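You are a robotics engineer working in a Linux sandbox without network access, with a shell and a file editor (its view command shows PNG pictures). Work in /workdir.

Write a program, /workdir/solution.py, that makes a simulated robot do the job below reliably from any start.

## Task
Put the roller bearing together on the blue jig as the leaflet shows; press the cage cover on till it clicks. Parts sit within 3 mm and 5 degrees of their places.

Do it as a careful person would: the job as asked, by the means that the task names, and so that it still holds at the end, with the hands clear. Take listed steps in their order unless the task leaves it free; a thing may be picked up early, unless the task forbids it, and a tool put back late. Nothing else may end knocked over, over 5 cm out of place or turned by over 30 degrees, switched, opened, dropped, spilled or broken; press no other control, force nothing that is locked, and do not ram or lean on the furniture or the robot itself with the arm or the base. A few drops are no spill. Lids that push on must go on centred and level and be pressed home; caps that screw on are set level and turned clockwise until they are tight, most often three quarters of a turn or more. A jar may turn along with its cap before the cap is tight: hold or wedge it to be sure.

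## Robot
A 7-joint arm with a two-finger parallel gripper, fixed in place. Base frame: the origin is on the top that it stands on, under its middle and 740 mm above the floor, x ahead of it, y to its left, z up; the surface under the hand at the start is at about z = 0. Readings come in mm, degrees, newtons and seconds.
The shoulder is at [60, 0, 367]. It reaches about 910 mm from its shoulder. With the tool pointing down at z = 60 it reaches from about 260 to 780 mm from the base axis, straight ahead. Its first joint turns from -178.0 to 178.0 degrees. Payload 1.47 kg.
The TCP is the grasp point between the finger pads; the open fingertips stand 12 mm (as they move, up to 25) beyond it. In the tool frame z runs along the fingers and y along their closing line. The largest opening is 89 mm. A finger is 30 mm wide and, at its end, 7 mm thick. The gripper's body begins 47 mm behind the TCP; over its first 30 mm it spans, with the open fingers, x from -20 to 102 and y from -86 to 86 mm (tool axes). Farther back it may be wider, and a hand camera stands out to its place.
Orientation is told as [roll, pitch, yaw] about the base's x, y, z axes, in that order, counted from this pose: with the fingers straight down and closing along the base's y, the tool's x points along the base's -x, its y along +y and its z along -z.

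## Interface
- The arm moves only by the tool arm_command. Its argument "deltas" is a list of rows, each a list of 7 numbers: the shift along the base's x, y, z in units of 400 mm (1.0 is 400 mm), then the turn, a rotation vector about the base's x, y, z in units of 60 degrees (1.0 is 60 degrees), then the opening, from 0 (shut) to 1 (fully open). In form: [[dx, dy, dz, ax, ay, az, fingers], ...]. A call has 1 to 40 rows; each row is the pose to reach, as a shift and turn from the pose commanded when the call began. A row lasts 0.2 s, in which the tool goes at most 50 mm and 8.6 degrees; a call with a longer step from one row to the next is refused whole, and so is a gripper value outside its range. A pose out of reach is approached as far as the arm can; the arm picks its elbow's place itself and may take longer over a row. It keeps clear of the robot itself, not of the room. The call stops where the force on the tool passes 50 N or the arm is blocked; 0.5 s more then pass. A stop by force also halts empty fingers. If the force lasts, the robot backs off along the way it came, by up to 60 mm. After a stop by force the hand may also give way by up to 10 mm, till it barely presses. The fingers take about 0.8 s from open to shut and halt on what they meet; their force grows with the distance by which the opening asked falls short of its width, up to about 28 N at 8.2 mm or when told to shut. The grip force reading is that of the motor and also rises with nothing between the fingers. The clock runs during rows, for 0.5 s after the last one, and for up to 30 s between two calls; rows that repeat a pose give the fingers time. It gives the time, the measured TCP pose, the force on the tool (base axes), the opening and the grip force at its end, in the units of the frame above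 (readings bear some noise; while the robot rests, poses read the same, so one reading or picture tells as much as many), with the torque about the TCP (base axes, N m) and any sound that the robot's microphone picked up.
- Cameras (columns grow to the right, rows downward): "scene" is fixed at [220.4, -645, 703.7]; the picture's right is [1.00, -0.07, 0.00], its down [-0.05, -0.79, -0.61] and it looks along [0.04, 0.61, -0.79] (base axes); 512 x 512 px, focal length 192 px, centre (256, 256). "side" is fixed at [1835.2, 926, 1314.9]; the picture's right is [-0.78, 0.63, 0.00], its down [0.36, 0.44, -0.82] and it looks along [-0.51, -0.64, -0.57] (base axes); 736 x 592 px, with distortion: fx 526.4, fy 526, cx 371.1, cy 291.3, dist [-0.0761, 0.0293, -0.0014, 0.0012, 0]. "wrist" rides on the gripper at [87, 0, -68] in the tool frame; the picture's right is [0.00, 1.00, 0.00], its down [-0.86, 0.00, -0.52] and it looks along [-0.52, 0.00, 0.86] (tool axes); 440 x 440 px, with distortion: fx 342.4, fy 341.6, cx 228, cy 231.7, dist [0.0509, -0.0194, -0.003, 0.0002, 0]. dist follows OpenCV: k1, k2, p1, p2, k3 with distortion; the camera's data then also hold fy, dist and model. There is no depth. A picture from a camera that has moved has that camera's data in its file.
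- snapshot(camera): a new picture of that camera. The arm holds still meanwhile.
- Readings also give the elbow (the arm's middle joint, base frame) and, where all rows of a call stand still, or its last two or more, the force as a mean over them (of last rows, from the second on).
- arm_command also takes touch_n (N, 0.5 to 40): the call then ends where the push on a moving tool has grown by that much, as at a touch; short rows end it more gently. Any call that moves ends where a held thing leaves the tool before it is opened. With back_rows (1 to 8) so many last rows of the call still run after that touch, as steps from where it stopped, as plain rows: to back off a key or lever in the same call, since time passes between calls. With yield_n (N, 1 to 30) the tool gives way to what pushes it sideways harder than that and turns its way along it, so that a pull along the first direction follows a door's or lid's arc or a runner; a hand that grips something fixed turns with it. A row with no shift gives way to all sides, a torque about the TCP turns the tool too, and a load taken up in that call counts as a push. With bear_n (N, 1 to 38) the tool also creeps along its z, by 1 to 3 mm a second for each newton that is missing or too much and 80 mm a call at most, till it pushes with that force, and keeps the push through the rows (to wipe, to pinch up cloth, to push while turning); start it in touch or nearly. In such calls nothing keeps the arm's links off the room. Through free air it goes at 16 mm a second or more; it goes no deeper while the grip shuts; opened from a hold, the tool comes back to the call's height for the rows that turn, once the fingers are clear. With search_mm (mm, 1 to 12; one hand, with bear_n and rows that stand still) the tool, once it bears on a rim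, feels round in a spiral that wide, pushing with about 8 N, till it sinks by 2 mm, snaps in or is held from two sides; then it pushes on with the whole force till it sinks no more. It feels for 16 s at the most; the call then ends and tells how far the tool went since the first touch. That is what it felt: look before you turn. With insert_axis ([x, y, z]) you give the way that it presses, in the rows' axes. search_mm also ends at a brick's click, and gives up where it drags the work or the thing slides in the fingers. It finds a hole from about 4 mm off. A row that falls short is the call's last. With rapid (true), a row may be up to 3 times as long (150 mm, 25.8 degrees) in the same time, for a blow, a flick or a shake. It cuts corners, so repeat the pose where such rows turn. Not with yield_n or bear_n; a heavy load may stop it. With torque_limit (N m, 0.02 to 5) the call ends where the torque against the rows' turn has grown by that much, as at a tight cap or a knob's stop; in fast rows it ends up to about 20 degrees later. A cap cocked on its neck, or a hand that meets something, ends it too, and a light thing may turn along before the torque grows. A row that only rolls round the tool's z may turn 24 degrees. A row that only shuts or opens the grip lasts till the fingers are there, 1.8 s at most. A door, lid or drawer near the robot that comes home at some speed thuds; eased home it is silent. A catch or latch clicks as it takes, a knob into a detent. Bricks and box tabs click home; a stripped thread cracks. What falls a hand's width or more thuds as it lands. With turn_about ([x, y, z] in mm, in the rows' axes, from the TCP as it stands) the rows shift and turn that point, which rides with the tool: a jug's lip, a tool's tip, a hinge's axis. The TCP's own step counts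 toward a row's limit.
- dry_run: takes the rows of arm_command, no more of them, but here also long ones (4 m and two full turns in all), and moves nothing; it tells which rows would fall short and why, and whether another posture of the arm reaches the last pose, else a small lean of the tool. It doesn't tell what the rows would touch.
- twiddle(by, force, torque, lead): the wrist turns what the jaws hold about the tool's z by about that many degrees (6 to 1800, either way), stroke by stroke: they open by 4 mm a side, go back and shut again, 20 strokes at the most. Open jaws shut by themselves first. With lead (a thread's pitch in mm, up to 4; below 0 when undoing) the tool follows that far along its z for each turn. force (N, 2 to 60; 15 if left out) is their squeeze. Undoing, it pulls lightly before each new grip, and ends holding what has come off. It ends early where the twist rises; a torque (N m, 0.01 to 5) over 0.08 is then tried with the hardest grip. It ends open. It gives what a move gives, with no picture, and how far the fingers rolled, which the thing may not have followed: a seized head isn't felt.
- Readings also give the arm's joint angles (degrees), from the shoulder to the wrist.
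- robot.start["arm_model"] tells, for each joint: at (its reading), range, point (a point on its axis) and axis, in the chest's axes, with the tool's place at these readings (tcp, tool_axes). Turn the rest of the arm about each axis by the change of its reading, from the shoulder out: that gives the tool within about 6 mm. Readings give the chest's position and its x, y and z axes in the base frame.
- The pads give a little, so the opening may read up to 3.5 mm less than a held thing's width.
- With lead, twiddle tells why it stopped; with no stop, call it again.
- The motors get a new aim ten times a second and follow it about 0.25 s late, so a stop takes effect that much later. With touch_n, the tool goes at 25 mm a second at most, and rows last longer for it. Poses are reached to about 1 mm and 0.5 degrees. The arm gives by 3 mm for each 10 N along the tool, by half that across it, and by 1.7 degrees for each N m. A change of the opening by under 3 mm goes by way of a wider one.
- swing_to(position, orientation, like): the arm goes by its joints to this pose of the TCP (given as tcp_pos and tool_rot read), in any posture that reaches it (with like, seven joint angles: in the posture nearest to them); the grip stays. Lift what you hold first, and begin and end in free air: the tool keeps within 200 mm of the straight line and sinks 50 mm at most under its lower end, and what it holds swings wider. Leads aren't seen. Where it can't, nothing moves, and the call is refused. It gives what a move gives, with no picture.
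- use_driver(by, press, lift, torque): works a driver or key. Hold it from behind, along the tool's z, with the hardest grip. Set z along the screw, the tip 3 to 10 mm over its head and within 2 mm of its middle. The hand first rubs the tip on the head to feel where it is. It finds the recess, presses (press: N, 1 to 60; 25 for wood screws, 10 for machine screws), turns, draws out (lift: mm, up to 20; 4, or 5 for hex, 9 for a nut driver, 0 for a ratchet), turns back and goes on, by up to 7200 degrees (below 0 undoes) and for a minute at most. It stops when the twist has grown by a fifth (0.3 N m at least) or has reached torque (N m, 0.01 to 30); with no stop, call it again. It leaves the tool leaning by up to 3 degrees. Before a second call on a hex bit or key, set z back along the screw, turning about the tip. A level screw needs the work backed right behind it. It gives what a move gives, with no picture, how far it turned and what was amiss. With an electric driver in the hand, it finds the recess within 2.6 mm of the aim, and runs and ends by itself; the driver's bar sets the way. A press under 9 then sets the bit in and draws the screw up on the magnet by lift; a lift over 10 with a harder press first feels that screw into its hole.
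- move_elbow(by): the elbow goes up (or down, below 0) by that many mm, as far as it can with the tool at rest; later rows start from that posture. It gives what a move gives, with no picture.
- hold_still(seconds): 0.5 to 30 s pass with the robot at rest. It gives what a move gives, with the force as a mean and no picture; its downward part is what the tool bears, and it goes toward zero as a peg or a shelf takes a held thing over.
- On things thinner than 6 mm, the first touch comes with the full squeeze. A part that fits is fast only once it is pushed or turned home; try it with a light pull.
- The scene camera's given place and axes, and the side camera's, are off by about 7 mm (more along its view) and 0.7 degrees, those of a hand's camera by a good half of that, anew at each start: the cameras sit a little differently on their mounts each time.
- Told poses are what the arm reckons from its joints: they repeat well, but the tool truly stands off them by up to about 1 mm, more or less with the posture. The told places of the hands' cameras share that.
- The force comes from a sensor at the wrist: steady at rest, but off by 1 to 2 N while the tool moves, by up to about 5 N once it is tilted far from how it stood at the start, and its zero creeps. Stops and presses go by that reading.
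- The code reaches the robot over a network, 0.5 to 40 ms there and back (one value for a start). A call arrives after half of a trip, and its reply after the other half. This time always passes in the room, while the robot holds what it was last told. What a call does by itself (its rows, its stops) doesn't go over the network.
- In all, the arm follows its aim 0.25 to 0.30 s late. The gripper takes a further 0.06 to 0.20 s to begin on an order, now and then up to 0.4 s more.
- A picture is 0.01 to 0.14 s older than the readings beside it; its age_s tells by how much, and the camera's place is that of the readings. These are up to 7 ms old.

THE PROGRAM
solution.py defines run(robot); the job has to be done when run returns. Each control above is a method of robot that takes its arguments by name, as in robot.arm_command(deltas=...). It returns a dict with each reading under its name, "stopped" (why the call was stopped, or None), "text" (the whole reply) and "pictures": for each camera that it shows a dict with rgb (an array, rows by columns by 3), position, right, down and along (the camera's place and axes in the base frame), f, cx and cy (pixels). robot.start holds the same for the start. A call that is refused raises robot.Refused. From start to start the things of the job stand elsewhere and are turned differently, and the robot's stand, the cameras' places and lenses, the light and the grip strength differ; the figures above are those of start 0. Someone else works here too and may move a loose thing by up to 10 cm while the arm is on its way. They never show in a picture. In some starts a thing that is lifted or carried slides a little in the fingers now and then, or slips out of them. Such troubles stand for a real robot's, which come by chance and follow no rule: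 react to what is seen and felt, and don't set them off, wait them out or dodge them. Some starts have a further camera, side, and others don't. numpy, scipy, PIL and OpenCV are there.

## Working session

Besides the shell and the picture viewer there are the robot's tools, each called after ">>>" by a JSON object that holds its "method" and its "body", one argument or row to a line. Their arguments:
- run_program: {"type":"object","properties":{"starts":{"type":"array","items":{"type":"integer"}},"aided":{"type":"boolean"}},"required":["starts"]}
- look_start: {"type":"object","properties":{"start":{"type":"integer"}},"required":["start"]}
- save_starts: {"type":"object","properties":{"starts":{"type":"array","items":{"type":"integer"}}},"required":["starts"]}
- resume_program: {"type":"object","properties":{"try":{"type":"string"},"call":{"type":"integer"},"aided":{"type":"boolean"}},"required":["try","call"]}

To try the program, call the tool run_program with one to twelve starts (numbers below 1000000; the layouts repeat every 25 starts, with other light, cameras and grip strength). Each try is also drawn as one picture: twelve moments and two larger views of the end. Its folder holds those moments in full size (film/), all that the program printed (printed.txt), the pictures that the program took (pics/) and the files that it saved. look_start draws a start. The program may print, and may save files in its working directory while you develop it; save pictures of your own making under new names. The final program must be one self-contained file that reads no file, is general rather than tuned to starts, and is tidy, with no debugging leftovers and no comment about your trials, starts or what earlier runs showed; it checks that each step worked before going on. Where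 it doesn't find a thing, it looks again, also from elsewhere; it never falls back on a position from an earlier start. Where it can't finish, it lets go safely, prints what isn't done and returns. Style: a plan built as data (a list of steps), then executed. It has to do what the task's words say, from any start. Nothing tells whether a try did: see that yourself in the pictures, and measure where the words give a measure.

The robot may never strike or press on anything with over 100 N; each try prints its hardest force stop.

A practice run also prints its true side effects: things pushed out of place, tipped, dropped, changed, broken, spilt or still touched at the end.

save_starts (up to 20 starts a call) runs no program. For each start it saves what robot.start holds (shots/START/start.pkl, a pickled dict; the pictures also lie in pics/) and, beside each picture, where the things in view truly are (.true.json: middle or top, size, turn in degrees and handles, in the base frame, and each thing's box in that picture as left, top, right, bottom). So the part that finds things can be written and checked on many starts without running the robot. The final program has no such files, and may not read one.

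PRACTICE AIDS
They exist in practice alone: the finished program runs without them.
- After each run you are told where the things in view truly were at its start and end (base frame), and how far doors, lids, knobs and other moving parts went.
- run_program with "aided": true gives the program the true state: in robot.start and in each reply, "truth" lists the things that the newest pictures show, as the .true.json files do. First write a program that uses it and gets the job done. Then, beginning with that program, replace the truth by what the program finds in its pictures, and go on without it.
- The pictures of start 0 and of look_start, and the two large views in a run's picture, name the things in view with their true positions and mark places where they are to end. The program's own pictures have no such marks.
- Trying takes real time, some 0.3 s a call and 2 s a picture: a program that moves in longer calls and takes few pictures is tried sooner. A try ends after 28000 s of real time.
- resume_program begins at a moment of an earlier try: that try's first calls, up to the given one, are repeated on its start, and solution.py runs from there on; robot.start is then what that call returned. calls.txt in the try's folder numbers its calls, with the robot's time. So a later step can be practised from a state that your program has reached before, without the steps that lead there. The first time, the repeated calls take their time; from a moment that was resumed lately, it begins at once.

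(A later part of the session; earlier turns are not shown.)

```bash
cd /workdir; cat body.py; grep -v '^$' runs/016_start1/printed.txt | cut -c1-200 | head -120; ls runs/015_start0 | head -20
```

```text
def _body(robot):
    a=Arm(robot); a.move(a.pose.at_least(420),20); J=np.array([449.8,-240.1,0]); yaw=azimuth(J)
    a.swing(outward(yaw,400,350)); a.grip(WIDEST); a.move(Pose(at(J,100),yaw+30))
    cmd=np.zeros(3); p0=a.tcp; R0=a.axes; log=[]
    def go(tag,*pts,snap=False,**kw):
        nonlocal cmd
        a.send([[*map(float,np.array(p)/400),0,0,0,1] for p in pts],**kw); cmd=cmd+pts[-1]
        print('X',tag,cmd.round(1),'err',(a.tcp-p0-cmd).round(1),Rotation.from_matrix(a.axes@R0.T).as_rotvec(degrees=True).round(1),a.reading['joint angles'])
        if snap: print('KEYS',list(robot.snapshot(camera='wrist')))
    for i in range(3): go('rest',[0,0,0],[0,0,0])
    for i in range(4): go('down',*[[0,0,-2*k] for k in (1,2,3,3)],snap=True)
    for ax in (0,1):
        e=np.eye(3)[ax]
        for s in (1,-1):
            for i in range(6): go(f'ax{ax}',e*s*.4,e*s*.4,snap=i==5)
    rng=np.random.default_rng(0)
    for i in range(10):
        d=np.r_[rng.uniform(-1,1,2).round(1),0]
        go('reapp',*[d+UP*z for z in (8,8,4,2,0,0)],snap=True)
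    for i in range(8):
        d=np.r_[rng.uniform(-1,1,2).round(1),0]
        go('side',*[d+[z,z,z] for z in (6,6,3,1,0,0)],snap=True)
    for i in range(6):
        d=np.r_[rng.uniform(-1,1,2).round(1),0]
        go('wait',*[d]*10)
  #1 arm_c 9  t2.4 [449.9 -109.1 420.0] [-0.2 0.0 -0.1] F[0.0 -0.3 0.0] w88.8 g0.0 J[-105 -49 60 114 41 95 128]  
  #2 swing 0  t5.6 [400.3 -209.9 349.8] [-0.1 0.2 148.4] F[0.1 0.0 0.0] w88.8 g0.0 J[-31 -14 0 128 0 66 0]  
  #3 arm_c 1  t6.4 [400.2 -209.8 350.0] [-0.1 0.3 148.3] F[0.1 -0.1 -0.1] w88.8 g0.0 J[-31 -14 0 128 0 66 0]  {'mean force': [-0.01 -0.03 -0.07]}
  #4 arm_c 7  t8.3 [450.3 -239.6 99.9] [0.2 -0.4 178.4] F[0.2 -0.3 0.0] w88.8 g0.0 J[-31 22 -1 131 0 27 -30]  
  #5 arm_c 2  t9.3 [450.2 -239.6 100.0] [0.3 -0.3 178.4] F[0.3 -0.1 0.1] w88.8 g0.1 J[-31 22 -1 131 0 27 -30]  {'mean force': [0.02 -0.12 0.02]}
X rest [0. 0. 0.] err [-0.1  0.   0.1] [-0.1 -0.1  0. ] [-30.7, 22.2, -0.7, 131.1, -0.2, 26.8, -29.5]
  #6 arm_c 2  t10.2 [450.2 -239.6 100.0] [0.3 -0.3 178.4] F[0.0 -0.2 0.0] w88.8 g0.1 J[-31 22 -1 131 0 27 -30]  {'mean force': [0.04 -0.14 0.04]}
X rest [0. 0. 0.] err [-0.1  0.   0.1] [-0.1 -0.1  0. ] [-30.7, 22.2, -0.7, 131.1, -0.2, 26.8, -29.5]
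  #7 arm_c 2  t11.2 [450.2 -239.6 100.0] [0.3 -0.3 178.4] F[0.1 -0.1 0.0] w88.8 g0.0 J[-31 22 -1 131 0 27 -30]  {'mean force': [0.05 -0.15 0.02]}
X rest [0. 0. 0.] err [-0.1  0.   0.1] [-0.1 -0.1  0. ] [-30.7, 22.2, -0.7, 131.1, -0.2, 26.8, -29.5]
  #8 arm_c 4  t12.6 [450.5 -239.8 94.0] [0.2 -0.3 178.4] F[0.0 0.2 0.1] w88.8 g0.0 J[-31 23 -1 131 0 26 -30]  
X down [ 0.  0. -6.] err [ 0.2 -0.2  0.1] [-0.  -0.1  0. ] [-30.7, 23.3, -0.7, 130.9, -0.2, 26.0, -29.6]
  #9 snap 1
KEYS ['stopped', 'text', 'taken', 'truth', 'pictures']
  #10 arm_c 4  t13.9 [450.9 -239.9 88.7] [0.3 -0.3 178.4] F[0.0 -0.1 0.1] w88.8 g0.1 J[-31 24 -1 131 0 25 -30]  
X down [  0.   0. -12.] err [ 0.6 -0.3  0.8] [-0.1 -0.1  0. ] [-30.7, 24.2, -0.7, 130.8, -0.2, 25.2, -29.6]
  #11 snap 2
KEYS ['stopped', 'text', 'taken', 'truth', 'pictures']
  #12 arm_c 4  t15.3 [450.2 -239.6 82.0] [0.2 -0.3 178.4] F[0.0 -0.2 -0.1] w88.8 g0.1 J[-31 25 -1 131 0 24 -30]  
X down [  0.   0. -18.] err [-0.1  0.   0.1] [-0.  -0.1  0. ] [-30.7, 25.1, -0.7, 130.8, -0.2, 24.3, -29.6]
  #13 snap 3
KEYS ['stopped', 'text', 'taken', 'truth', 'pictures']
  #14 arm_c 4  t16.7 [450.4 -239.6 75.8] [0.3 -0.3 178.4] F[0.1 0.0 -0.1] w88.8 g0.0 J[-31 26 -1 131 0 23 -30]  
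X down [  0.   0. -24.] err [ 0.1  0.  -0.1] [-0.1 -0.1  0. ] [-30.7, 26.2, -0.7, 130.6, -0.2, 23.4, -29.6]
  #15 snap 4
KEYS ['stopped', 'text', 'taken', 'truth', 'pictures']
  #16 arm_c 2  t17.7 [450.3 -239.5 75.8] [0.2 -0.3 178.4] F[-0.1 -0.2 0.0] w88.8 g0.2 J[-31 26 -1 131 0 23 -30]  
X ax0 [  0.4   0.  -24. ] err [-0.4  0.1 -0.1] [-0.  -0.1  0. ] [-30.7, 26.1, -0.7, 130.6, -0.2, 23.4, -29.6]
  #17 arm_c 2  t18.6 [451.0 -240.2 75.9] [0.2 -0.3 178.4] F[-0.2 0.1 0.2] w88.8 g0.0 J[-31 26 -1 130 0 24 -30]  
X ax0 [  0.8   0.  -24. ] err [-0.1 -0.6  0. ] [-0.  -0.1  0. ] [-30.7, 26.3, -0.7, 130.4, -0.1, 23.5, -29.6]
  #18 arm_c 2  t19.6 [451.0 -240.2 75.9] [0.3 -0.3 178.4] F[-0.1 0.0 -0.1] w88.8 g0.1 J[-31 26 -1 130 0 24 -30]  
X ax0 [  1.2   0.  -24. ] err [-0.5 -0.6  0. ] [-0.1 -0.1  0. ] [-30.7, 26.3, -0.7, 130.4, -0.1, 23.5, -29.6]
  #19 arm_c 2  t20.5 [451.0 -240.2 75.9] [0.3 -0.3 178.4] F[-0.1 -0.2 0.0] w88.8 g0.0 J[-31 26 -1 130 0 24 -30]  
X ax0 [  1.6   0.  -24. ] err [-0.9 -0.6  0. ] [-0.1 -0.1  0. ] [-30.7, 26.3, -0.7, 130.4, -0.1, 23.5, -29.6]
  #20 arm_c 2  t21.5 [452.4 -239.9 75.7] [0.2 -0.3 178.4] F[0.0 -0.2 0.0] w88.8 g0.1 J[-31 26 -1 130 0 24 -30]  
X ax0 [  2.   0. -24.] err [ 0.1 -0.3 -0.2] [-0.  -0.1  0. ] [-30.6, 26.4, -0.7, 130.1, -0.2, 23.6, -29.5]
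  #21 arm_c 2  t22.4 [452.4 -240.0 75.8] [0.3 -0.3 178.4] F[-0.1 -0.2 0.2] w88.8 g0.0 J[-31 26 -1 130 0 24 -30]  
X ax0 [  2.4   0.  -24. ] err [-0.3 -0.4 -0.1] [-0.1 -0.1  0. ] [-30.6, 26.4, -0.7, 130.2, -0.2, 23.6, -29.5]
  #22 snap 5
KEYS ['stopped', 'text', 'taken', 'truth', 'pictures']
  #23 arm_c 2  t23.4 [452.4 -240.0 75.8] [0.2 -0.3 178.4] F[0.2 -0.2 0.2] w88.8 g0.0 J[-31 26 -1 130 0 24 -30]  
X ax0 [  2.   0. -24.] err [ 0.1 -0.4 -0.1] [-0.  -0.1  0. ] [-30.6, 26.4, -0.7, 130.2, -0.2, 23.6, -29.5]
  #24 arm_c 2  t24.4 [452.4 -240.0 75.8] [0.2 -0.3 178.4] F[0.1 -0.1 0.4] w88.8 g0.0 J[-31 26 -1 130 0 24 -30]  
X ax0 [  1.6   0.  -24. ] err [ 0.5 -0.4 -0.1] [-0.  -0.1  0. ] [-30.6, 26.4, -0.7, 130.2, -0.2, 23.6, -29.5]
  #25 arm_c 2  t25.3 [451.1 -240.2 75.8] [0.3 -0.3 178.4] F[0.0 -0.2 0.1] w88.8 g0.0 J[-31 26 -1 130 0 24 -30]  
X ax0 [  1.2   0.  -24. ] err [-0.4 -0.6 -0.1] [-0.1 -0.1  0. ] [-30.7, 26.3, -0.7, 130.4, -0.1, 23.5, -29.6]
  #26 arm_c 2  t26.3 [451.2 -240.2 75.7] [0.3 -0.3 178.4] F[-0.1 -0.1 0.1] w88.8 g0.0 J[-31 26 -1 130 0 24 -30]  
X ax0 [  0.8   0.  -24. ] err [ 0.1 -0.6 -0.2] [-0.1 -0.1  0. ] [-30.7, 26.3, -0.7, 130.4, -0.1, 23.5, -29.6]
  #27 arm_c 2  t27.2 [451.2 -240.2 75.7] [0.3 -0.3 178.4] F[0.2 -0.2 0.1] w88.8 g0.1 J[-31 26 -1 130 0 24 -30]  
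X ax0 [  0.4   0.  -24. ] err [ 0.5 -0.6 -0.2] [-0.1 -0.1  0. ] [-30.7, 26.3, -0.7, 130.4, -0.1, 23.5, -29.6]
  #28 arm_c 2  t28.2 [450.0 -239.4 75.5] [0.3 -0.3 178.4] F[0.2 0.2 0.1] w88.8 g0.1 J[-31 26 -1 131 0 23 -30]  
X ax0 [  0.   0. -24.] err [-0.3  0.2 -0.4] [-0.1 -0.1  0. ] [-30.7, 26.2, -0.7, 130.6, -0.1, 23.4, -29.6]
  #29 snap 6
KEYS ['stopped', 'text', 'taken', 'truth', 'pictures']
  #30 arm_c 2  t29.2 [450.0 -239.4 75.5] [0.3 -0.3 178.4] F[0.0 0.0 0.2] w88.8 g0.0 J[-31 26 -1 131 0 23 -30]  
X ax1 [  0.    0.4 -24. ] err [-0.3 -0.2 -0.4] [-0.1 -0.1  0. ] [-30.7, 26.2, -0.7, 130.6, -0.1, 23.4, -29.6]
  #31 arm_c 2  t30.1 [450.0 -239.4 75.5] [0.3 -0.3 178.4] F[-0.1 0.0 0.0] w88.8 g0.1 J[-31 26 -1 131 0 23 -30]  
X ax1 [  0.    0.8 -24. ] err [-0.3 -0.6 -0.4] [-0.1 -0.1  0. ] [-30.7, 26.2, -0.7, 130.6, -0.1, 23.4, -29.6]
  #32 arm_c 2  t31.1 [450.0 -239.4 75.5] [0.2 -0.3 178.4] F[-0.1 -0.3 0.2] w88.8 g0.1 J[-31 26 -1 131 0 23 -30]  
X ax1 [  0.    1.2 -24. ] err [-0.3 -1.  -0.4] [-0.  -0.1  0. ] [-30.7, 26.2, -0.7, 130.6, -0.1, 23.4, -29.6]
  #33 arm_c 2  t32.1 [450.3 -238.1 75.5] [0.3 -0.3 178.4] F[0.1 0.1 -0.2] w88.8 g0.0 J[-31 26 -1 131 0 23 -29]  
X ax1 [  0.    1.6 -24. ] err [-0.  -0.1 -0.4] [-0.1 -0.1  0. ] [-30.6, 26.1, -0.7, 130.8, -0.2, 23.3, -29.4]
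  #34 arm_c 2  t33.0 [450.3 -238.1 75.5] [0.2 -0.3 178.4] F[0.1 0.0 0.1] w88.8 g0.1 J[-31 26 -1 131 0 23 -29]  
X ax1 [  0.   2. -24.] err [-0.  -0.5 -0.4] [-0.  -0.1  0. ] [-30.6, 26.1, -0.7, 130.8, -0.2, 23.3, -29.4]
  #35 arm_c 2  t34.0 [450.3 -238.2 75.5] [0.3 -0.3 178.4] F[0.0 -0.2 -0.1] w88.8 g0.1 J[-31 26 -1 131 0 23 -29]  
X ax1 [  0.    2.4 -24. ] err [-0.  -1.  -0.4] [-0.1 -0.1  0. ] [-30.6, 26.1, -0.7, 130.8, -0.2, 23.3, -29.4]
  #36 snap 7
KEYS ['stopped', 'text', 'taken', 'truth', 'pictures']
  #37 arm_c 2  t35.0 [450.3 -238.1 75.5] [0.3 -0.3 178.4] F[0.0 0.0 0.2] w88.8 g0.0 J[-31 26 -1 131 0 23 -29]  
X ax1 [  0.   2. -24.] err [-0.  -0.5 -0.4] [-0.1 -0.1  0. ] [-30.6, 26.1, -0.7, 130.8, -0.2, 23.3, -29.4]
  #38 arm_c 2  t35.9 [450.3 -238.1 75.5] [0.3 -0.3 178.4] F[0.0 -0.1 0.1] w88.8 g0.0 J[-31 26 -1 131 0 23 -29]  
X ax1 [  0.    1.6 -24. ] err [-0.  -0.1 -0.4] [-0.1 -0.1  0. ] [-30.6, 26.1, -0.7, 130.8, -0.2, 23.3, -29.4]
  #39 arm_c 2  t36.9 [450.3 -238.1 75.5] [0.2 -0.3 178.4] F[-0.1 -0.1 -0.1] w88.8 g0.1 J[-31 26 -1 131 0 23 -29]  
X ax1 [  0.    1.2 -24. ] err [-0.   0.3 -0.4] [-0.  -0.1  0. ] [-30.6, 26.1, -0.7, 130.8, -0.2, 23.3, -29.4]
  #40 arm_c 2  t37.8 [450.4 -239.4 75.4] [0.2 -0.3 178.4] F[0.1 0.1 -0.1] w88.8 g0.0 J[-31 26 -1 131 0 23 -30]  
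X ax1 [  0.    0.8 -24. ] err [ 0.1 -0.6 -0.5] [-0.  -0.1  0. ] [-30.7, 26.2, -0.7, 130.6, -0.1, 23.4, -29.6]
  #41 arm_c 2  t38.8 [450.4 -239.3 75.4] [0.3 -0.3 178.4] F[0.1 -0.2 0.1] w88.8 g0.0 J[-31 26 -1 131 0 23 -30]  
X ax1 [  0.    0.4 -24. ] err [ 0.1 -0.1 -0.5] [-0.1 -0.1  0. ] [-30.7, 26.2, -0.7, 130.6, -0.1, 23.4, -29.6]
  #42 arm_c 2  t39.7 [450.4 -239.3 75.4] [0.3 -0.3 178.4] F[0.1 0.0 0.0] w88.8 g0.1 J[-31 26 -1 131 0 23 -30]  
X ax1 [  0.   0. -24.] err [ 0.1  0.3 -0.5] [-0.1 -0.1  0. ] [-30.7, 26.2, -0.7, 130.6, -0.1, 23.4, -29.6]
  #43 snap 8
KEYS ['stopped', 'text', 'taken', 'truth', 'pictures']
  #44 arm_c 6  t41.5 [450.7 -240.8 75.8] [0.3 -0.3 178.4] F[0.2 -0.2 0.0] w88.8 g0.0 J[-31 26 -1 130 0 24 -30]  
X reapp [  0.3  -0.5 -24. ] err [ 0.1 -0.7 -0.1] [-0.1 -0.1  0. ] [-30.8, 26.2, -0.7, 130.4, -0.1, 23.5, -29.7]
  #45 snap 9
KEYS ['stopped', 'text', 'taken', 'truth', 'pictures']
  #46 arm_c 6  t43.3 [449.5 -241.6 76.1] [0.3 -0.3 178.4] F[0.0 0.0 0.2] w88.8 g0.1 J[-31 26 -1 131 0 24 -30]  
X reapp [ -0.6  -1.5 -24. ] err [-0.2 -0.5  0.2] [-0.1 -0.1  0. ] [-30.9, 26.1, -0.8, 130.6, -0.1, 23.5, -29.9]
  #47 snap 10
KEYS ['stopped', 'text', 'taken', 'truth', 'pictures']
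  #48 arm_c 6  t45.1 [450.0 -240.4 75.9] [0.2 -0.3 178.4] F[-0.2 -0.2 0.1] w88.8 g0.1 J[-31 26 -1 131 0 23 -30]  
X reapp [  0.   -0.7 -24. ] err [-0.3 -0.1  0. ] [-0.  -0.1  0. ] [-30.8, 26.1, -0.8, 130.6, -0.1, 23.4, -29.7]
  #49 snap 11
KEYS ['stopped', 'text', 'taken', 'truth', 'pictures']
  #50 arm_c 6  t46.9 [450.8 -240.2 76.4] [0.3 -0.3 178.4] F[0.1 -0.2 0.2] w88.8 g0.0 J[-31 26 -1 130 0 24 -30]  
X reapp [  0.2  -0.2 -24. ] err [ 0.3 -0.4  0.5] [-0.1 -0.1  0. ] [-30.7, 26.1, -0.8, 130.5, -0.1, 23.5, -29.7]
  #51 snap 12
KEYS ['stopped', 'text', 'taken', 'truth', 'pictures']
  #52 arm_c 6  t48.6 [450.9 -239.0 75.8] [0.3 -0.3 178.4] F[0.1 -0.1 -0.2] w88.8 g0.2 J[-31 26 -1 131 0 23 -30]  
X reapp [  0.3   0.7 -24. ] err [ 0.3 -0.1 -0.1] [-0.1 -0.1  0. ] [-30.6, 26.1, -0.8, 130.6, -0.1, 23.4, -29.5]
  #53 snap 13
KEYS ['stopped', 'text', 'taken', 'truth', 'pictures']
  #54 arm_c 6  t50.4 [451.4 -240.1 76.0] [0.3 -0.3 178.4] F[0.0 -0.1 -0.1] w88.8 g0.1 J[-31 26 -1 130 0 24 -30]  
X reapp [  0.9  -0.3 -24. ] err [ 0.2 -0.2  0.1] [-0.1 -0.1  0. ] [-30.6, 26.2, -0.8, 130.4, -0.1, 23.6, -29.6]
  #55 snap 14
KEYS ['stopped', 'text', 'taken', 'truth', 'pictures']
  #56 arm_c 6  t52.2 [451.9 -241.0 76.1] [0.3 -0.3 178.4] F[0.0 0.1 0.0] w88.8 g0.0 J[-31 26 -1 130 0 24 -30]  
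X reapp [  1.6  -1.2 -24. ] err [-0.  -0.2  0.2] [-0.1 -0.1  0. ] [-30.7, 26.4, -0.8, 130.1, 0.0, 23.6, -29.7]
  #57 snap 15
KEYS ['stopped', 'text', 'taken', 'truth', 'pictures']
  #58 arm_c 6  t54.0 [452.3 -241.4 76.2] [0.2 -0.3 178.4] F[0.1 0.0 0.0] w88.8 g0.0 J[-31 26 -1 130 0 24 -30]  
X reapp [  2.1  -1.8 -24. ] err [-0.1 -0.   0.3] [-0.  -0.1  0. ] [-30.7, 26.4, -0.8, 130.0, 0.0, 23.7, -29.7]
  #59 snap 16
KEYS ['stopped', 'text', 'taken', 'truth', 'pictures']
  #60 arm_c 6  t55.8 [452.8 -241.9 76.1] [0.2 -0.3 178.4] F[-0.1 -0.1 0.1] w88.8 g0.0 J[-31 26 -1 130 0 24 -30]  
X reapp [  2.8  -1.7 -24. ] err [-0.3 -0.6  0.2] [-0.  -0.1  0. ] [-30.7, 26.5, -0.8, 129.9, 0.0, 23.8, -29.8]
  #61 snap 17
KEYS ['stopped', 'text', 'taken', 'truth', 'pictures']
  #62 arm_c 6  t57.5 [452.3 -241.5 75.9] [0.2 -0.3 178.4] F[0.0 -0.2 0.1] w88.8 g0.0 J[-31 26 -1 130 0 24 -30]  
X reapp [  2.4  -1.9 -24. ] err [-0.4 -0.   0. ] [-0.  -0.1  0. ] [-30.7, 26.4, -0.8, 130.0, 0.0, 23.7, -29.8]
calls.txt
film
film.png
pics
printed.txt
snap_1.pkl
snap_10.pkl
snap_100.pkl
snap_101.pkl
snap_102.pkl
snap_103.pkl
snap_104.pkl
snap_105.pkl
snap_106.pkl
snap_107.pkl
snap_108.pkl
snap_109.pkl
snap_11.pkl
snap_110.pkl
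snap_111.pkl
```

View /workdir/start0/pics/000_side.png

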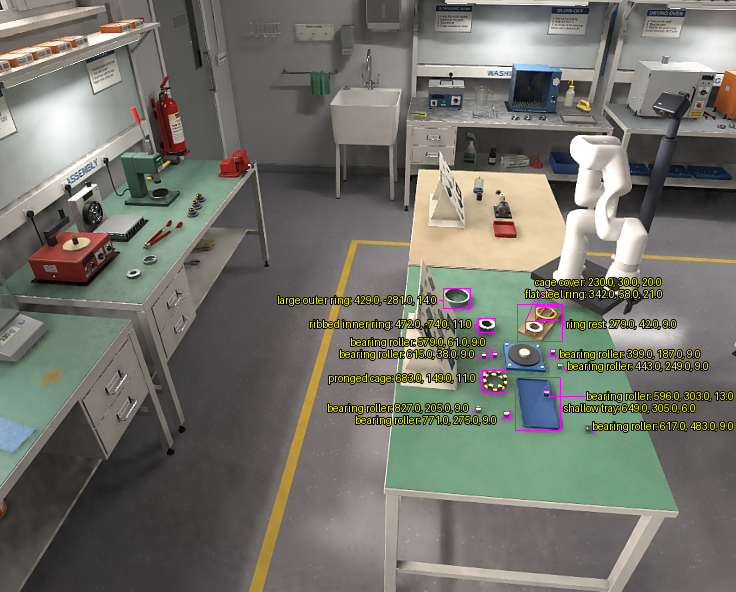

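```bash
cd /workdir; grep '^X' runs/016_start1/printed.txt | cut -c1-70 | tail -16; grep -v '^$' runs/015_start0/printed.txt | grep -v '^  #' | cut -c1-150
```

```text
X reapp [  2.8  -1.7 -24. ] err [-0.3 -0.6  0.2] [-0.  -0.1  0. ] [-30
X reapp [  2.4  -1.9 -24. ] err [-0.4 -0.   0. ] [-0.  -0.1  0. ] [-30
X side [  1.5  -2.7 -24. ] err [-0.2 -0.8 -0.8] [-0.  -0.1  0. ] [-30.
X side [  1.8  -2.4 -24. ] err [-0.1 -0.1  0. ] [-0.  -0.1  0. ] [-30.
X side [  2.   -2.6 -24. ] err [ 0.2 -0.4  0.1] [-0.1 -0.1  0. ] [-30.
X side [  3.   -1.6 -24. ] err [-0.3 -0.7 -0.4] [-0.  -0.1  0. ] [-30.
X side [  3.4  -1.3 -24. ] err [-0.1 -0.1  0.2] [-0.  -0.1  0. ] [-30.
X side [  3.8  -1.5 -24. ] err [ 0.1 -0.5 -0.2] [-0.  -0.1  0. ] [-30.
X side [  3.1  -1.1 -24. ] err [-0.  -0.3  0. ] [-0.  -0.1  0. ] [-30.
X side [  3.2  -1.5 -24. ] err [-0.1 -0.3 -0.1] [-0.  -0.1  0. ] [-30.
X wait [  3.2  -0.7 -24. ] err [-0.7 -0.6  0. ] [-0.  -0.1  0. ] [-30.
X wait [  4.1  -1.  -24. ] err [-0.1 -0.1 -0.1] [-0.1 -0.1  0. ] [-30.
X wait [  4.2  -1.4 -24. ] err [-0.2  0.3 -0.1] [-0.  -0.1  0. ] [-30.
X wait [  4.4  -1.7 -24. ] err [-0.3 -0.9 -0.1] [-0.  -0.1  0. ] [-30.
X wait [  4.2  -0.9 -24. ] err [-0.4 -0.3 -0.3] [-0.  -0.1  0. ] [-30.
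X wait [  3.7  -0.7 -24. ] err [ 0.1 -0.5 -0.3] [-0.1 -0.1  0. ] [-30.
== look over the table
== measure the jig
== find the parts
== lay the flat steel ring over the post
   hold flat steel ring [ 0.5   0.47 -0.73] [-0.3  0.4] 0.0 0.75
   short 0.41
   seated flat steel ring [-0.66  0.02  0.33  0.95 -1.04  0.  ] 0.85
== set the cage round it
   hold pronged cage [-0.59  0.4   0.07] [-0.  -0.1] 0.1 0.89
   short -0.36
   seated pronged cage [ 0.46  0.23 -0.96 -0.21  0.46  0.15] 0.9
== stand roller 1 in a pocket
   hold roller [-1.25  0.37  0.01] [0. 0.] 0.0 1.0
   short 0.54
   seated pronged cage [-0.02 -0.75 -1.03 -0.39  0.45 -1.06] 0.96
== stand roller 2 in a pocket
   hold roller [ 0.52  0.33 -0.  ] [0. 0.] 0.0 1.0
   short 0.97
   seated pronged cage [-0.39 -1.86 -0.51 -0.06 -0.17 -2.28] 0.96
== stand roller 3 in a pocket
   hold roller [0.23 0.36 0.  ] [0. 0.] 0.0 1.0
   short 0.26
   seated pronged cage [-0.53 -0.81 -2.17  0.86  0.87 -1.66] 0.83
== stand roller 4 in a pocket
   hold roller [-1.37  0.39  0.  ] [0. 0.] 0.0 1.0
   short 17.87
   short 17.97
   short 17.77
   short 17.57
   short 17.57
   short 17.47
   short 17.47
   short 6.57
   short 5.57
   short 3.97
   short 5.57
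   short 5.27
   short 17.67
stand roller 4 in a pocket: the roller doesn't go into its place
   hold roller [-1.64  0.14  0.01] [0. 0.] 0.0 0.65
stand roller 4 in a pocket: the roller has shifted in the fingers
   hold roller [0.4  0.37 0.  ] [0. 0.] 0.0 1.0
   short 17.14
   short 17.54
   short 5.04
   short 6.04
   short 6.04
   short 4.54
   short 1.04
   seated pronged cage [-0.26 -1.41 -1.04 -0.71  0.08  0.76] 0.89
== stand roller 5 in a pocket
   hold roller [-0.41  0.48  0.  ] [0. 0.] 0.0 1.0
   short 1.05
   seated pronged cage [-1.13 -1.56 -1.49 -0.43  0.01  1.7 ] 0.93
== stand roller 6 in a pocket
   hold roller [1.14 0.33 0.  ] [0. 0.] 0.0 1.0
   short 1.83
   short 1.73
   seated pronged cage [-0.63 -2.3  -1.7  -0.55 -1.06  3.96] 0.92
== stand roller 7 in a pocket
   hold roller [0.04 0.38 0.  ] [0. 0.] 0.0 1.0
   short 1.8
   short -0.2
   seated pronged cage [-1.12 -1.17 -2.65  0.91  0.98  3.97] 0.8
== stand roller 8 in a pocket
   hold roller [ 0.73  0.33 -0.  ] [0. 0.] 0.0 1.0
   short 18.72
   short 1.92
   short 1.82
   short 1.82
   short 1.62
   seated pronged cage [-2.04 -1.28 -0.88 -0.37 -0.66  1.45] 0.83
== lower the inner ring between the rollers
   hold ribbed inner ring [ 1.27  0.46 -1.96] [0.  0.1] 0.0 0.7
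lower the inner ring between the rollers: the ribbed inner ring has shifted in the fingers
   hold ribbed inner ring [ 1.55  0.55 -1.98] [-0.2  0.2] 0.0 0.72
lower the inner ring between the rollers: the ribbed inner ring has shifted in the fingers
   hold ribbed inner ring [ 1.25  0.32 -0.57] [0.  0.4] 0.0 0.92
   short 1.66
   seated ribbed inner ring [1.47 0.1  2.93 0.93 0.1  0.  ] 0.84
== press the cage cover on till it clicks
   hold cage cover [ 0.72  0.64 -0.35] [-0.5  0. ] 0.0 0.81
   short -0.24
   seated cage cover [-0.67 -0.62 -1.54 -0.21  0.18  0.  ] 0.91
== lower the outer ring over the rollers
lower the outer ring over the rollers: no large outer ring is to be found
lower the outer ring over the rollers: no large outer ring is to be found
lower the outer ring over the rollers: no large outer ring is to be found
Not done: lower the outer ring over the rollers; take the hand away
cpu 113.1
```

```bash
cd /workdir; grep -v '^$' runs/015_start0/printed.txt | awk '/== stand roller 1 /,/== stand roller 2 /' | cut -c1-210
```

```text
== stand roller 1 in a pocket
  #136 arm_c 1  t172.3 [477.4 133.7 157.3] [0.3 0.0 180.0] F[0.4 -0.1 0.2] w29.6 g0.1 J[15 11 3 135 -1 34 19]  {'mean force': [0.44 -0.23 0.12]}
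  #137 dry every row is in reach
  #138 dry every row is in reach
  #139 arm_c 7  t175.0 [595.5 303.9 141.6] [0.0 0.2 -149.9] F[0.3 0.1 0.1] w29.6 g0.1 J[22 41 9 90 -8 49 4]  
  #140 snap 40
  #141 arm_c 5  t176.6 [595.3 301.6 62.8] [0.0 0.2 -149.9] F[0.6 0.0 0.1] w29.6 g0.1 J[23 50 8 90 -9 41 5]  
  #142 snap 41
  #143 arm_c 3  t177.8 [596.8 303.5 50.0] [-0.1 -0.2 -150.2] F[0.4 0.0 0.0] w29.6 g0.1 J[23 52 8 88 -9 41 5]  
  #144 arm_c 2  t178.8 [596.8 303.5 50.1] [-0.1 -0.2 -150.2] F[0.5 0.0 0.1] w29.6 g0.2 J[23 52 8 88 -9 41 5]  
  #145 arm_c 2  t179.7 [596.9 302.6 49.1] [0.1 0.3 -149.7] F[0.6 0.0 0.3] w29.6 g0.1 J[23 52 8 89 -10 40 5]  
  #146 arm_c 2  t180.7 [596.7 303.4 48.8] [-0.1 -0.2 -150.2] F[0.3 -0.1 0.0] w29.6 g0.0 J[23 52 8 88 -9 41 5]  
  #147 arm_c 6 {'touch_n': 4.0} t182.4 [596.9 303.4 39.6] [-0.1 -0.2 -150.2] F[0.2 -0.1 0.3] w29.6 g0.1 J[23 53 8 88 -9 40 5]  
  #148 arm_c 2 {'touch_n': 4.0} t183.4 [596.8 303.4 39.8] [-0.1 -0.2 -150.2] F[0.1 -0.2 0.3] w29.6 g0.1 J[23 53 8 88 -9 40 5]  
  #149 arm_c 1  t184.5 [596.5 302.2 39.5] [-0.1 -0.2 -150.2] F[0.3 -0.4 0.3] w17.2 g27.6 J[23 53 8 88 -9 40 5]  {'mean force': [0.28 -0.36 0.13]}
  #150 arm_c 6  t186.2 [597.1 302.9 89.4] [-0.2 -0.2 -150.2] F[0.7 0.0 -0.5] w17.2 g27.6 J[22 47 8 90 -9 44 5]  
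  #151 dry every row is in reach
  #152 arm_c 7  t188.2 [528.1 106.6 90.8] [0.2 -0.1 -134.9] F[0.3 -0.1 -0.2] w17.2 g27.9 J[2 27 10 126 -11 28 -24]  
  #153 snap 42
   hold roller [-1.25  0.37  0.01] [0. 0.] 0.0 1.0
  #154 arm_c 2  t189.2 [529.0 107.5 82.9] [0.2 -0.1 -135.0] F[0.2 -0.1 -0.2] w17.2 g28.0 J[2 28 10 126 -11 27 -24]  
  #155 arm_c 2  t190.1 [528.8 106.6 82.6] [-0.2 -0.5 -135.0] F[0.4 -0.2 -0.7] w17.2 g27.7 J[2 28 10 125 -11 28 -24]  
  #156 arm_c 13 {'touch_n': 5} t193.3 [528.7 107.0 62.8] [-0.1 -0.5 -135.0] F[0.1 -0.1 0.0] w17.2 g28.0 J[3 32 9 125 -12 25 -24] stopped in row 13: the force on the tool changed by as much as was ask 
   short 0.54
  #157 arm_c 1  t194.5 [528.8 107.0 62.7] [-0.1 -0.4 -135.0] F[0.3 -0.2 -0.2] w23.9 g0.1 J[3 32 9 125 -12 25 -24]  {'mean force': [0.24 -0.16 -0.11]}
  #158 arm_c 4  t195.8 [528.8 107.5 79.8] [-0.1 -0.5 -135.0] F[0.1 0.1 -0.1] w23.9 g0.1 J[2 29 10 125 -11 27 -24]  
  #159 dry every row is in reach
  #160 arm_c 4  t197.2 [483.4 115.3 157.6] [0.2 -0.2 -135.0] F[0.6 0.2 -0.2] w23.9 g0.0 J[0 11 15 135 -6 34 -26]  
  #161 snap 43
   seated pronged cage [-0.02 -0.75 -1.03 -0.39  0.45 -1.06] 0.96
== stand roller 2 in a pocket
```

```bash
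cd /workdir; grep -v '^$' runs/015_start0/printed.txt | awk '/== stand roller 4 /,/== stand roller 5 /' | grep -E "touch_n|short|hold" | cut -c1-130 | head -50; grep -v '^$' runs/015_start0/printed.txt | awk '/== lower the inner/,/== press the cage/' | grep -E "touch_n|short|hold|snap|g2[0-9]" | cut -c1-130 | tail -32
```

```text
  #224 arm_c 6 {'touch_n': 4.0} t261.4 [580.2 60.3 35.8] [0.1 0.1 135.0] F[0.5 0.2 0.1] w30.0 g0.0 J[9 40 -2 114 3 26 50]  
  #225 arm_c 2 {'touch_n': 4.0} t262.3 [580.1 60.3 35.8] [0.1 0.1 135.0] F[0.6 0.2 0.1] w30.0 g0.1 J[9 40 -2 114 3 26 50]  
   hold roller [-1.37  0.39  0.  ] [0. 0.] 0.0 1.0
  #232 arm_c 13 {'touch_n': 5} t269.4 [503.1 170.6 79.7] [-0.3 0.0 178.5] F[0.2 0.2 0.2] w17.2 g28.0 J[13 28 7 127 -7 26 28] stopp
   short 17.87
  #234 arm_c 12 {'touch_n': 5} t271.4 [503.5 170.5 79.8] [0.2 0.0 178.5] F[0.4 -0.1 0.3] w17.2 g27.6 J[14 28 7 127 -8 26 28] stopp
   short 17.97
  #237 arm_c 12 {'touch_n': 5} t274.7 [503.4 171.1 79.6] [-0.3 0.0 178.5] F[0.2 0.0 -0.2] w17.2 g28.0 J[13 28 7 127 -7 26 28] stop
   short 17.77
  #239 arm_c 12 {'touch_n': 5} t277.0 [502.7 171.0 79.4] [0.2 -0.5 178.0] F[0.1 0.2 0.8] w17.2 g27.7 J[14 28 7 126 -7 26 28] stopp
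   short 17.57
  #244 arm_c 13 {'touch_n': 5} t282.2 [502.0 170.9 79.4] [-0.3 0.0 178.0] F[0.2 0.0 0.9] w17.2 g27.4 J[14 28 7 127 -7 25 28] stopp
   short 17.57
  #247 arm_c 12 {'touch_n': 5} t285.4 [502.9 169.7 79.3] [-0.3 0.0 178.5] F[0.0 -0.2 0.9] w17.2 g27.8 J[13 28 7 127 -7 25 27] stop
   short 17.47
  #250 arm_c 13 {'touch_n': 5} t288.5 [503.5 169.6 79.3] [0.2 0.0 178.0] F[0.5 -0.1 0.7] w17.2 g27.6 J[14 28 6 127 -8 26 28] stopp
   short 17.47
  #255 arm_c 13 {'touch_n': 5} t294.7 [503.9 171.2 68.4] [0.3 0.1 178.5] F[0.7 0.1 -0.1] w17.2 g28.4 J[14 30 6 126 -8 24 28] stopp
   short 6.57
  #260 arm_c 13 {'touch_n': 5} t301.2 [502.9 171.9 67.4] [-0.2 -0.3 178.5] F[0.5 -0.5 -1.4] w17.2 g27.8 J[14 30 7 126 -7 24 28] st
   short 5.57
  #265 arm_c 13 {'touch_n': 5} t308.0 [501.3 171.4 65.8] [0.0 0.2 178.3] F[1.9 0.0 -1.5] w17.2 g27.2 J[15 30 6 127 -8 23 29] stopp
   short 3.97
  #270 arm_c 13 {'touch_n': 5} t314.6 [500.6 170.3 67.4] [-0.1 -0.2 178.4] F[1.2 0.9 -0.5] w17.2 g27.9 J[14 29 6 127 -7 24 28] sto
   short 5.57
  #275 arm_c 12 {'touch_n': 5} t321.0 [502.4 169.2 67.1] [-0.2 -0.2 178.4] F[0.7 3.2 -1.7] w17.2 g27.9 J[14 30 6 127 -7 24 28] sto
   short 5.27
  #280 arm_c 13 {'touch_n': 5} t326.4 [504.7 169.8 79.5] [-0.2 -0.2 178.4] F[0.1 0.1 0.0] w17.2 g27.7 J[14 28 7 127 -7 26 27] stop
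   short 17.67
   hold roller [-1.64  0.14  0.01] [0. 0.] 0.0 0.65
  #289 arm_c 14 {'touch_n': 4.0} t335.3 [430.3 220.0 35.9] [0.1 0.0 -140.2] F[-0.1 -0.2 0.7] w17.2 g28.0 J[17 31 10 134 -20 16 6] 
  #304 arm_c 7 {'touch_n': 4.0} t349.7 [429.6 219.2 36.4] [-0.2 -0.2 -140.1] F[0.2 0.1 0.3] w30.0 g0.0 J[17 31 11 134 -20 16 6]  
  #305 arm_c 2 {'touch_n': 4.0} t350.6 [428.5 218.2 36.7] [-0.2 -0.2 -140.1] F[0.1 -0.2 0.5] w30.0 g0.1 J[17 31 11 135 -20 16 6]  
   hold roller [0.4  0.37 0.  ] [0. 0.] 0.0 1.0
  #313 arm_c 13 {'touch_n': 5} t358.9 [502.7 170.4 79.7] [-0.1 -0.4 178.2] F[0.5 0.0 -0.2] w17.2 g28.4 J[14 28 7 127 -6 26 27] sto
   short 17.14
  #318 arm_c 13 {'touch_n': 5} t364.1 [502.8 170.5 80.1] [-0.1 0.1 178.2] F[0.1 -0.1 0.1] w17.2 g27.7 J[14 28 6 127 -7 25 28] stop
   short 17.54
  #320 arm_c 12 {'touch_n': 5} t367.5 [502.8 170.9 67.6] [0.4 -0.4 178.8] F[0.3 -0.3 -0.3] w17.2 g28.3 J[15 30 6 126 -8 25 28] sto
   short 5.04
  #325 arm_c 12 {'touch_n': 5} t374.0 [501.8 171.3 68.6] [0.4 -0.4 178.2] F[0.2 -0.2 1.1] w17.2 g27.7 J[15 30 6 126 -7 25 28] stop
   short 6.04
  #330 arm_c 12 {'touch_n': 5} t380.4 [501.7 170.9 68.6] [-0.1 -0.4 178.2] F[-0.1 -0.1 0.3] w17.2 g27.5 J[14 29 6 127 -7 24 28] st
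   short 6.04
  #335 arm_c 13 {'touch_n': 5} t387.0 [500.6 168.9 67.1] [-0.1 0.1 178.3] F[0.5 -0.3 -0.7] w17.2 g27.8 J[14 29 6 127 -7 24 28] sto
   short 4.54
  #340 arm_c 12 {'touch_n': 5} t393.9 [502.2 169.4 63.6] [0.1 -0.4 178.2] F[0.3 0.2 1.3] w17.2 g28.2 J[15 30 6 126 -7 24 28] stopp
   short 1.04
   hold ribbed inner ring [ 1.27  0.46 -1.96] [0.  0.1] 0.0 0.7
  #570 arm_c 7  t641.1 [410.4 239.4 92.1] [0.2 -0.1 -140.0] F[0.3 -0.2 -2.3] w64.9 g27.2 J[14 20 18 138 -17 24 7]  
  #571 arm_c 4  t642.5 [409.5 239.9 60.4] [0.2 -0.1 -140.1] F[0.2 0.0 -2.0] w64.9 g28.0 J[17 26 15 137 -20 19 10]  
  #572 arm_c 14 {'touch_n': 4.0} t645.7 [410.1 239.1 37.2] [0.2 -0.1 -140.1] F[0.1 -0.1 -2.4] w64.9 g28.1 J[19 30 12 136 -23 16 12
  #580 snap 85
  #582 snap 86
  #586 arm_c 5 {'touch_n': 4.0} t659.1 [410.9 240.0 38.2] [0.2 -0.3 -140.2] F[0.3 0.0 0.5] w76.4 g0.0 J[19 30 12 135 -23 16 12]  
  #587 arm_c 2 {'touch_n': 4.0} t660.0 [409.6 239.2 36.8] [0.2 -0.3 -140.2] F[-0.1 -0.2 0.3] w76.4 g0.1 J[19 30 12 136 -23 16 12] 
  #588 arm_c 1  t661.7 [409.8 239.3 36.9] [0.2 -0.3 -140.2] F[0.3 -0.1 0.3] w64.9 g28.2 J[19 30 12 136 -23 16 12]  {'mean force': 
  #589 arm_c 7  t663.7 [409.7 239.3 92.0] [-0.1 0.0 -140.2] F[0.4 0.4 -2.2] w64.9 g27.2 J[14 20 19 138 -16 23 6]  
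  #591 arm_c 7  t665.6 [502.1 132.8 93.5] [0.1 -0.1 179.9] F[0.3 0.1 -2.1] w64.9 g27.4 J[8 24 8 130 -8 26 22]  
  #592 snap 87
   hold ribbed inner ring [ 1.55  0.55 -1.98] [-0.2  0.2] 0.0 0.72
  #595 arm_c 7  t667.7 [408.7 240.4 92.3] [0.1 -0.6 -140.1] F[0.1 -0.1 -1.9] w64.9 g27.9 J[14 21 18 138 -16 24 7]  
  #596 arm_c 4  t669.1 [410.4 239.5 59.3] [-0.3 -0.4 -139.7] F[0.2 0.0 -2.1] w64.9 g27.7 J[16 26 15 136 -20 19 8]  
  #597 arm_c 14 {'touch_n': 4.0} t672.3 [409.3 239.7 37.4] [-0.3 -0.4 -139.7] F[0.2 0.0 -1.4] w64.9 g27.6 J[19 30 12 136 -22 16 10
  #605 snap 88
  #607 snap 89
  #611 arm_c 5 {'touch_n': 4.0} t685.9 [411.0 240.8 40.1] [-0.2 0.1 -140.1] F[0.4 0.0 0.4] w76.4 g0.0 J[19 30 12 136 -22 16 11]  
  #612 arm_c 2 {'touch_n': 4.0} t686.8 [411.0 240.4 38.9] [-0.2 0.1 -140.1] F[0.8 -0.2 0.1] w76.4 g0.0 J[19 30 12 136 -22 16 11]  
  #613 arm_c 1  t688.5 [410.6 240.5 38.9] [-0.2 0.1 -140.1] F[0.5 -0.4 0.5] w64.9 g27.5 J[19 30 12 136 -22 16 11]  {'mean force': 
  #614 arm_c 6  t690.2 [410.4 240.8 92.3] [-0.2 0.1 -140.1] F[0.1 -0.3 -2.0] w64.9 g28.0 J[14 21 19 138 -16 23 6]  
  #616 arm_c 7  t692.4 [501.3 133.7 92.9] [-0.1 0.1 -179.9] F[0.3 0.0 -2.1] w64.9 g27.9 J[8 24 8 130 -8 26 22]  
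  #617 snap 90
   hold ribbed inner ring [ 1.25  0.32 -0.57] [0.  0.4] 0.0 0.92
  #618 arm_c 2  t693.4 [501.9 134.2 84.4] [-0.1 0.1 179.6] F[0.4 0.0 -2.2] w64.9 g27.5 J[8 25 8 130 -8 25 23]  
  #619 arm_c 2  t694.3 [502.5 133.1 84.5] [0.4 0.0 -179.9] F[0.1 -0.2 -1.8] w64.9 g27.7 J[9 25 7 130 -8 25 23]  
  #620 arm_c 2  t695.2 [501.5 133.8 83.8] [-0.1 0.1 -179.9] F[0.4 0.1 -1.9] w64.9 g27.0 J[8 25 8 130 -8 25 22]  
  #621 arm_c 2  t696.2 [501.4 133.7 84.1] [-0.1 0.1 179.6] F[0.3 -0.2 -2.3] w64.9 g27.4 J[8 25 8 130 -8 25 23]  
  #622 arm_c 12 {'touch_n': 5} t699.1 [502.7 133.7 66.0] [0.0 0.0 179.6] F[0.3 -0.1 -1.7] w64.9 g27.5 J[9 28 7 129 -8 22 23] stopp
   short 1.66
  #627 snap 91
```

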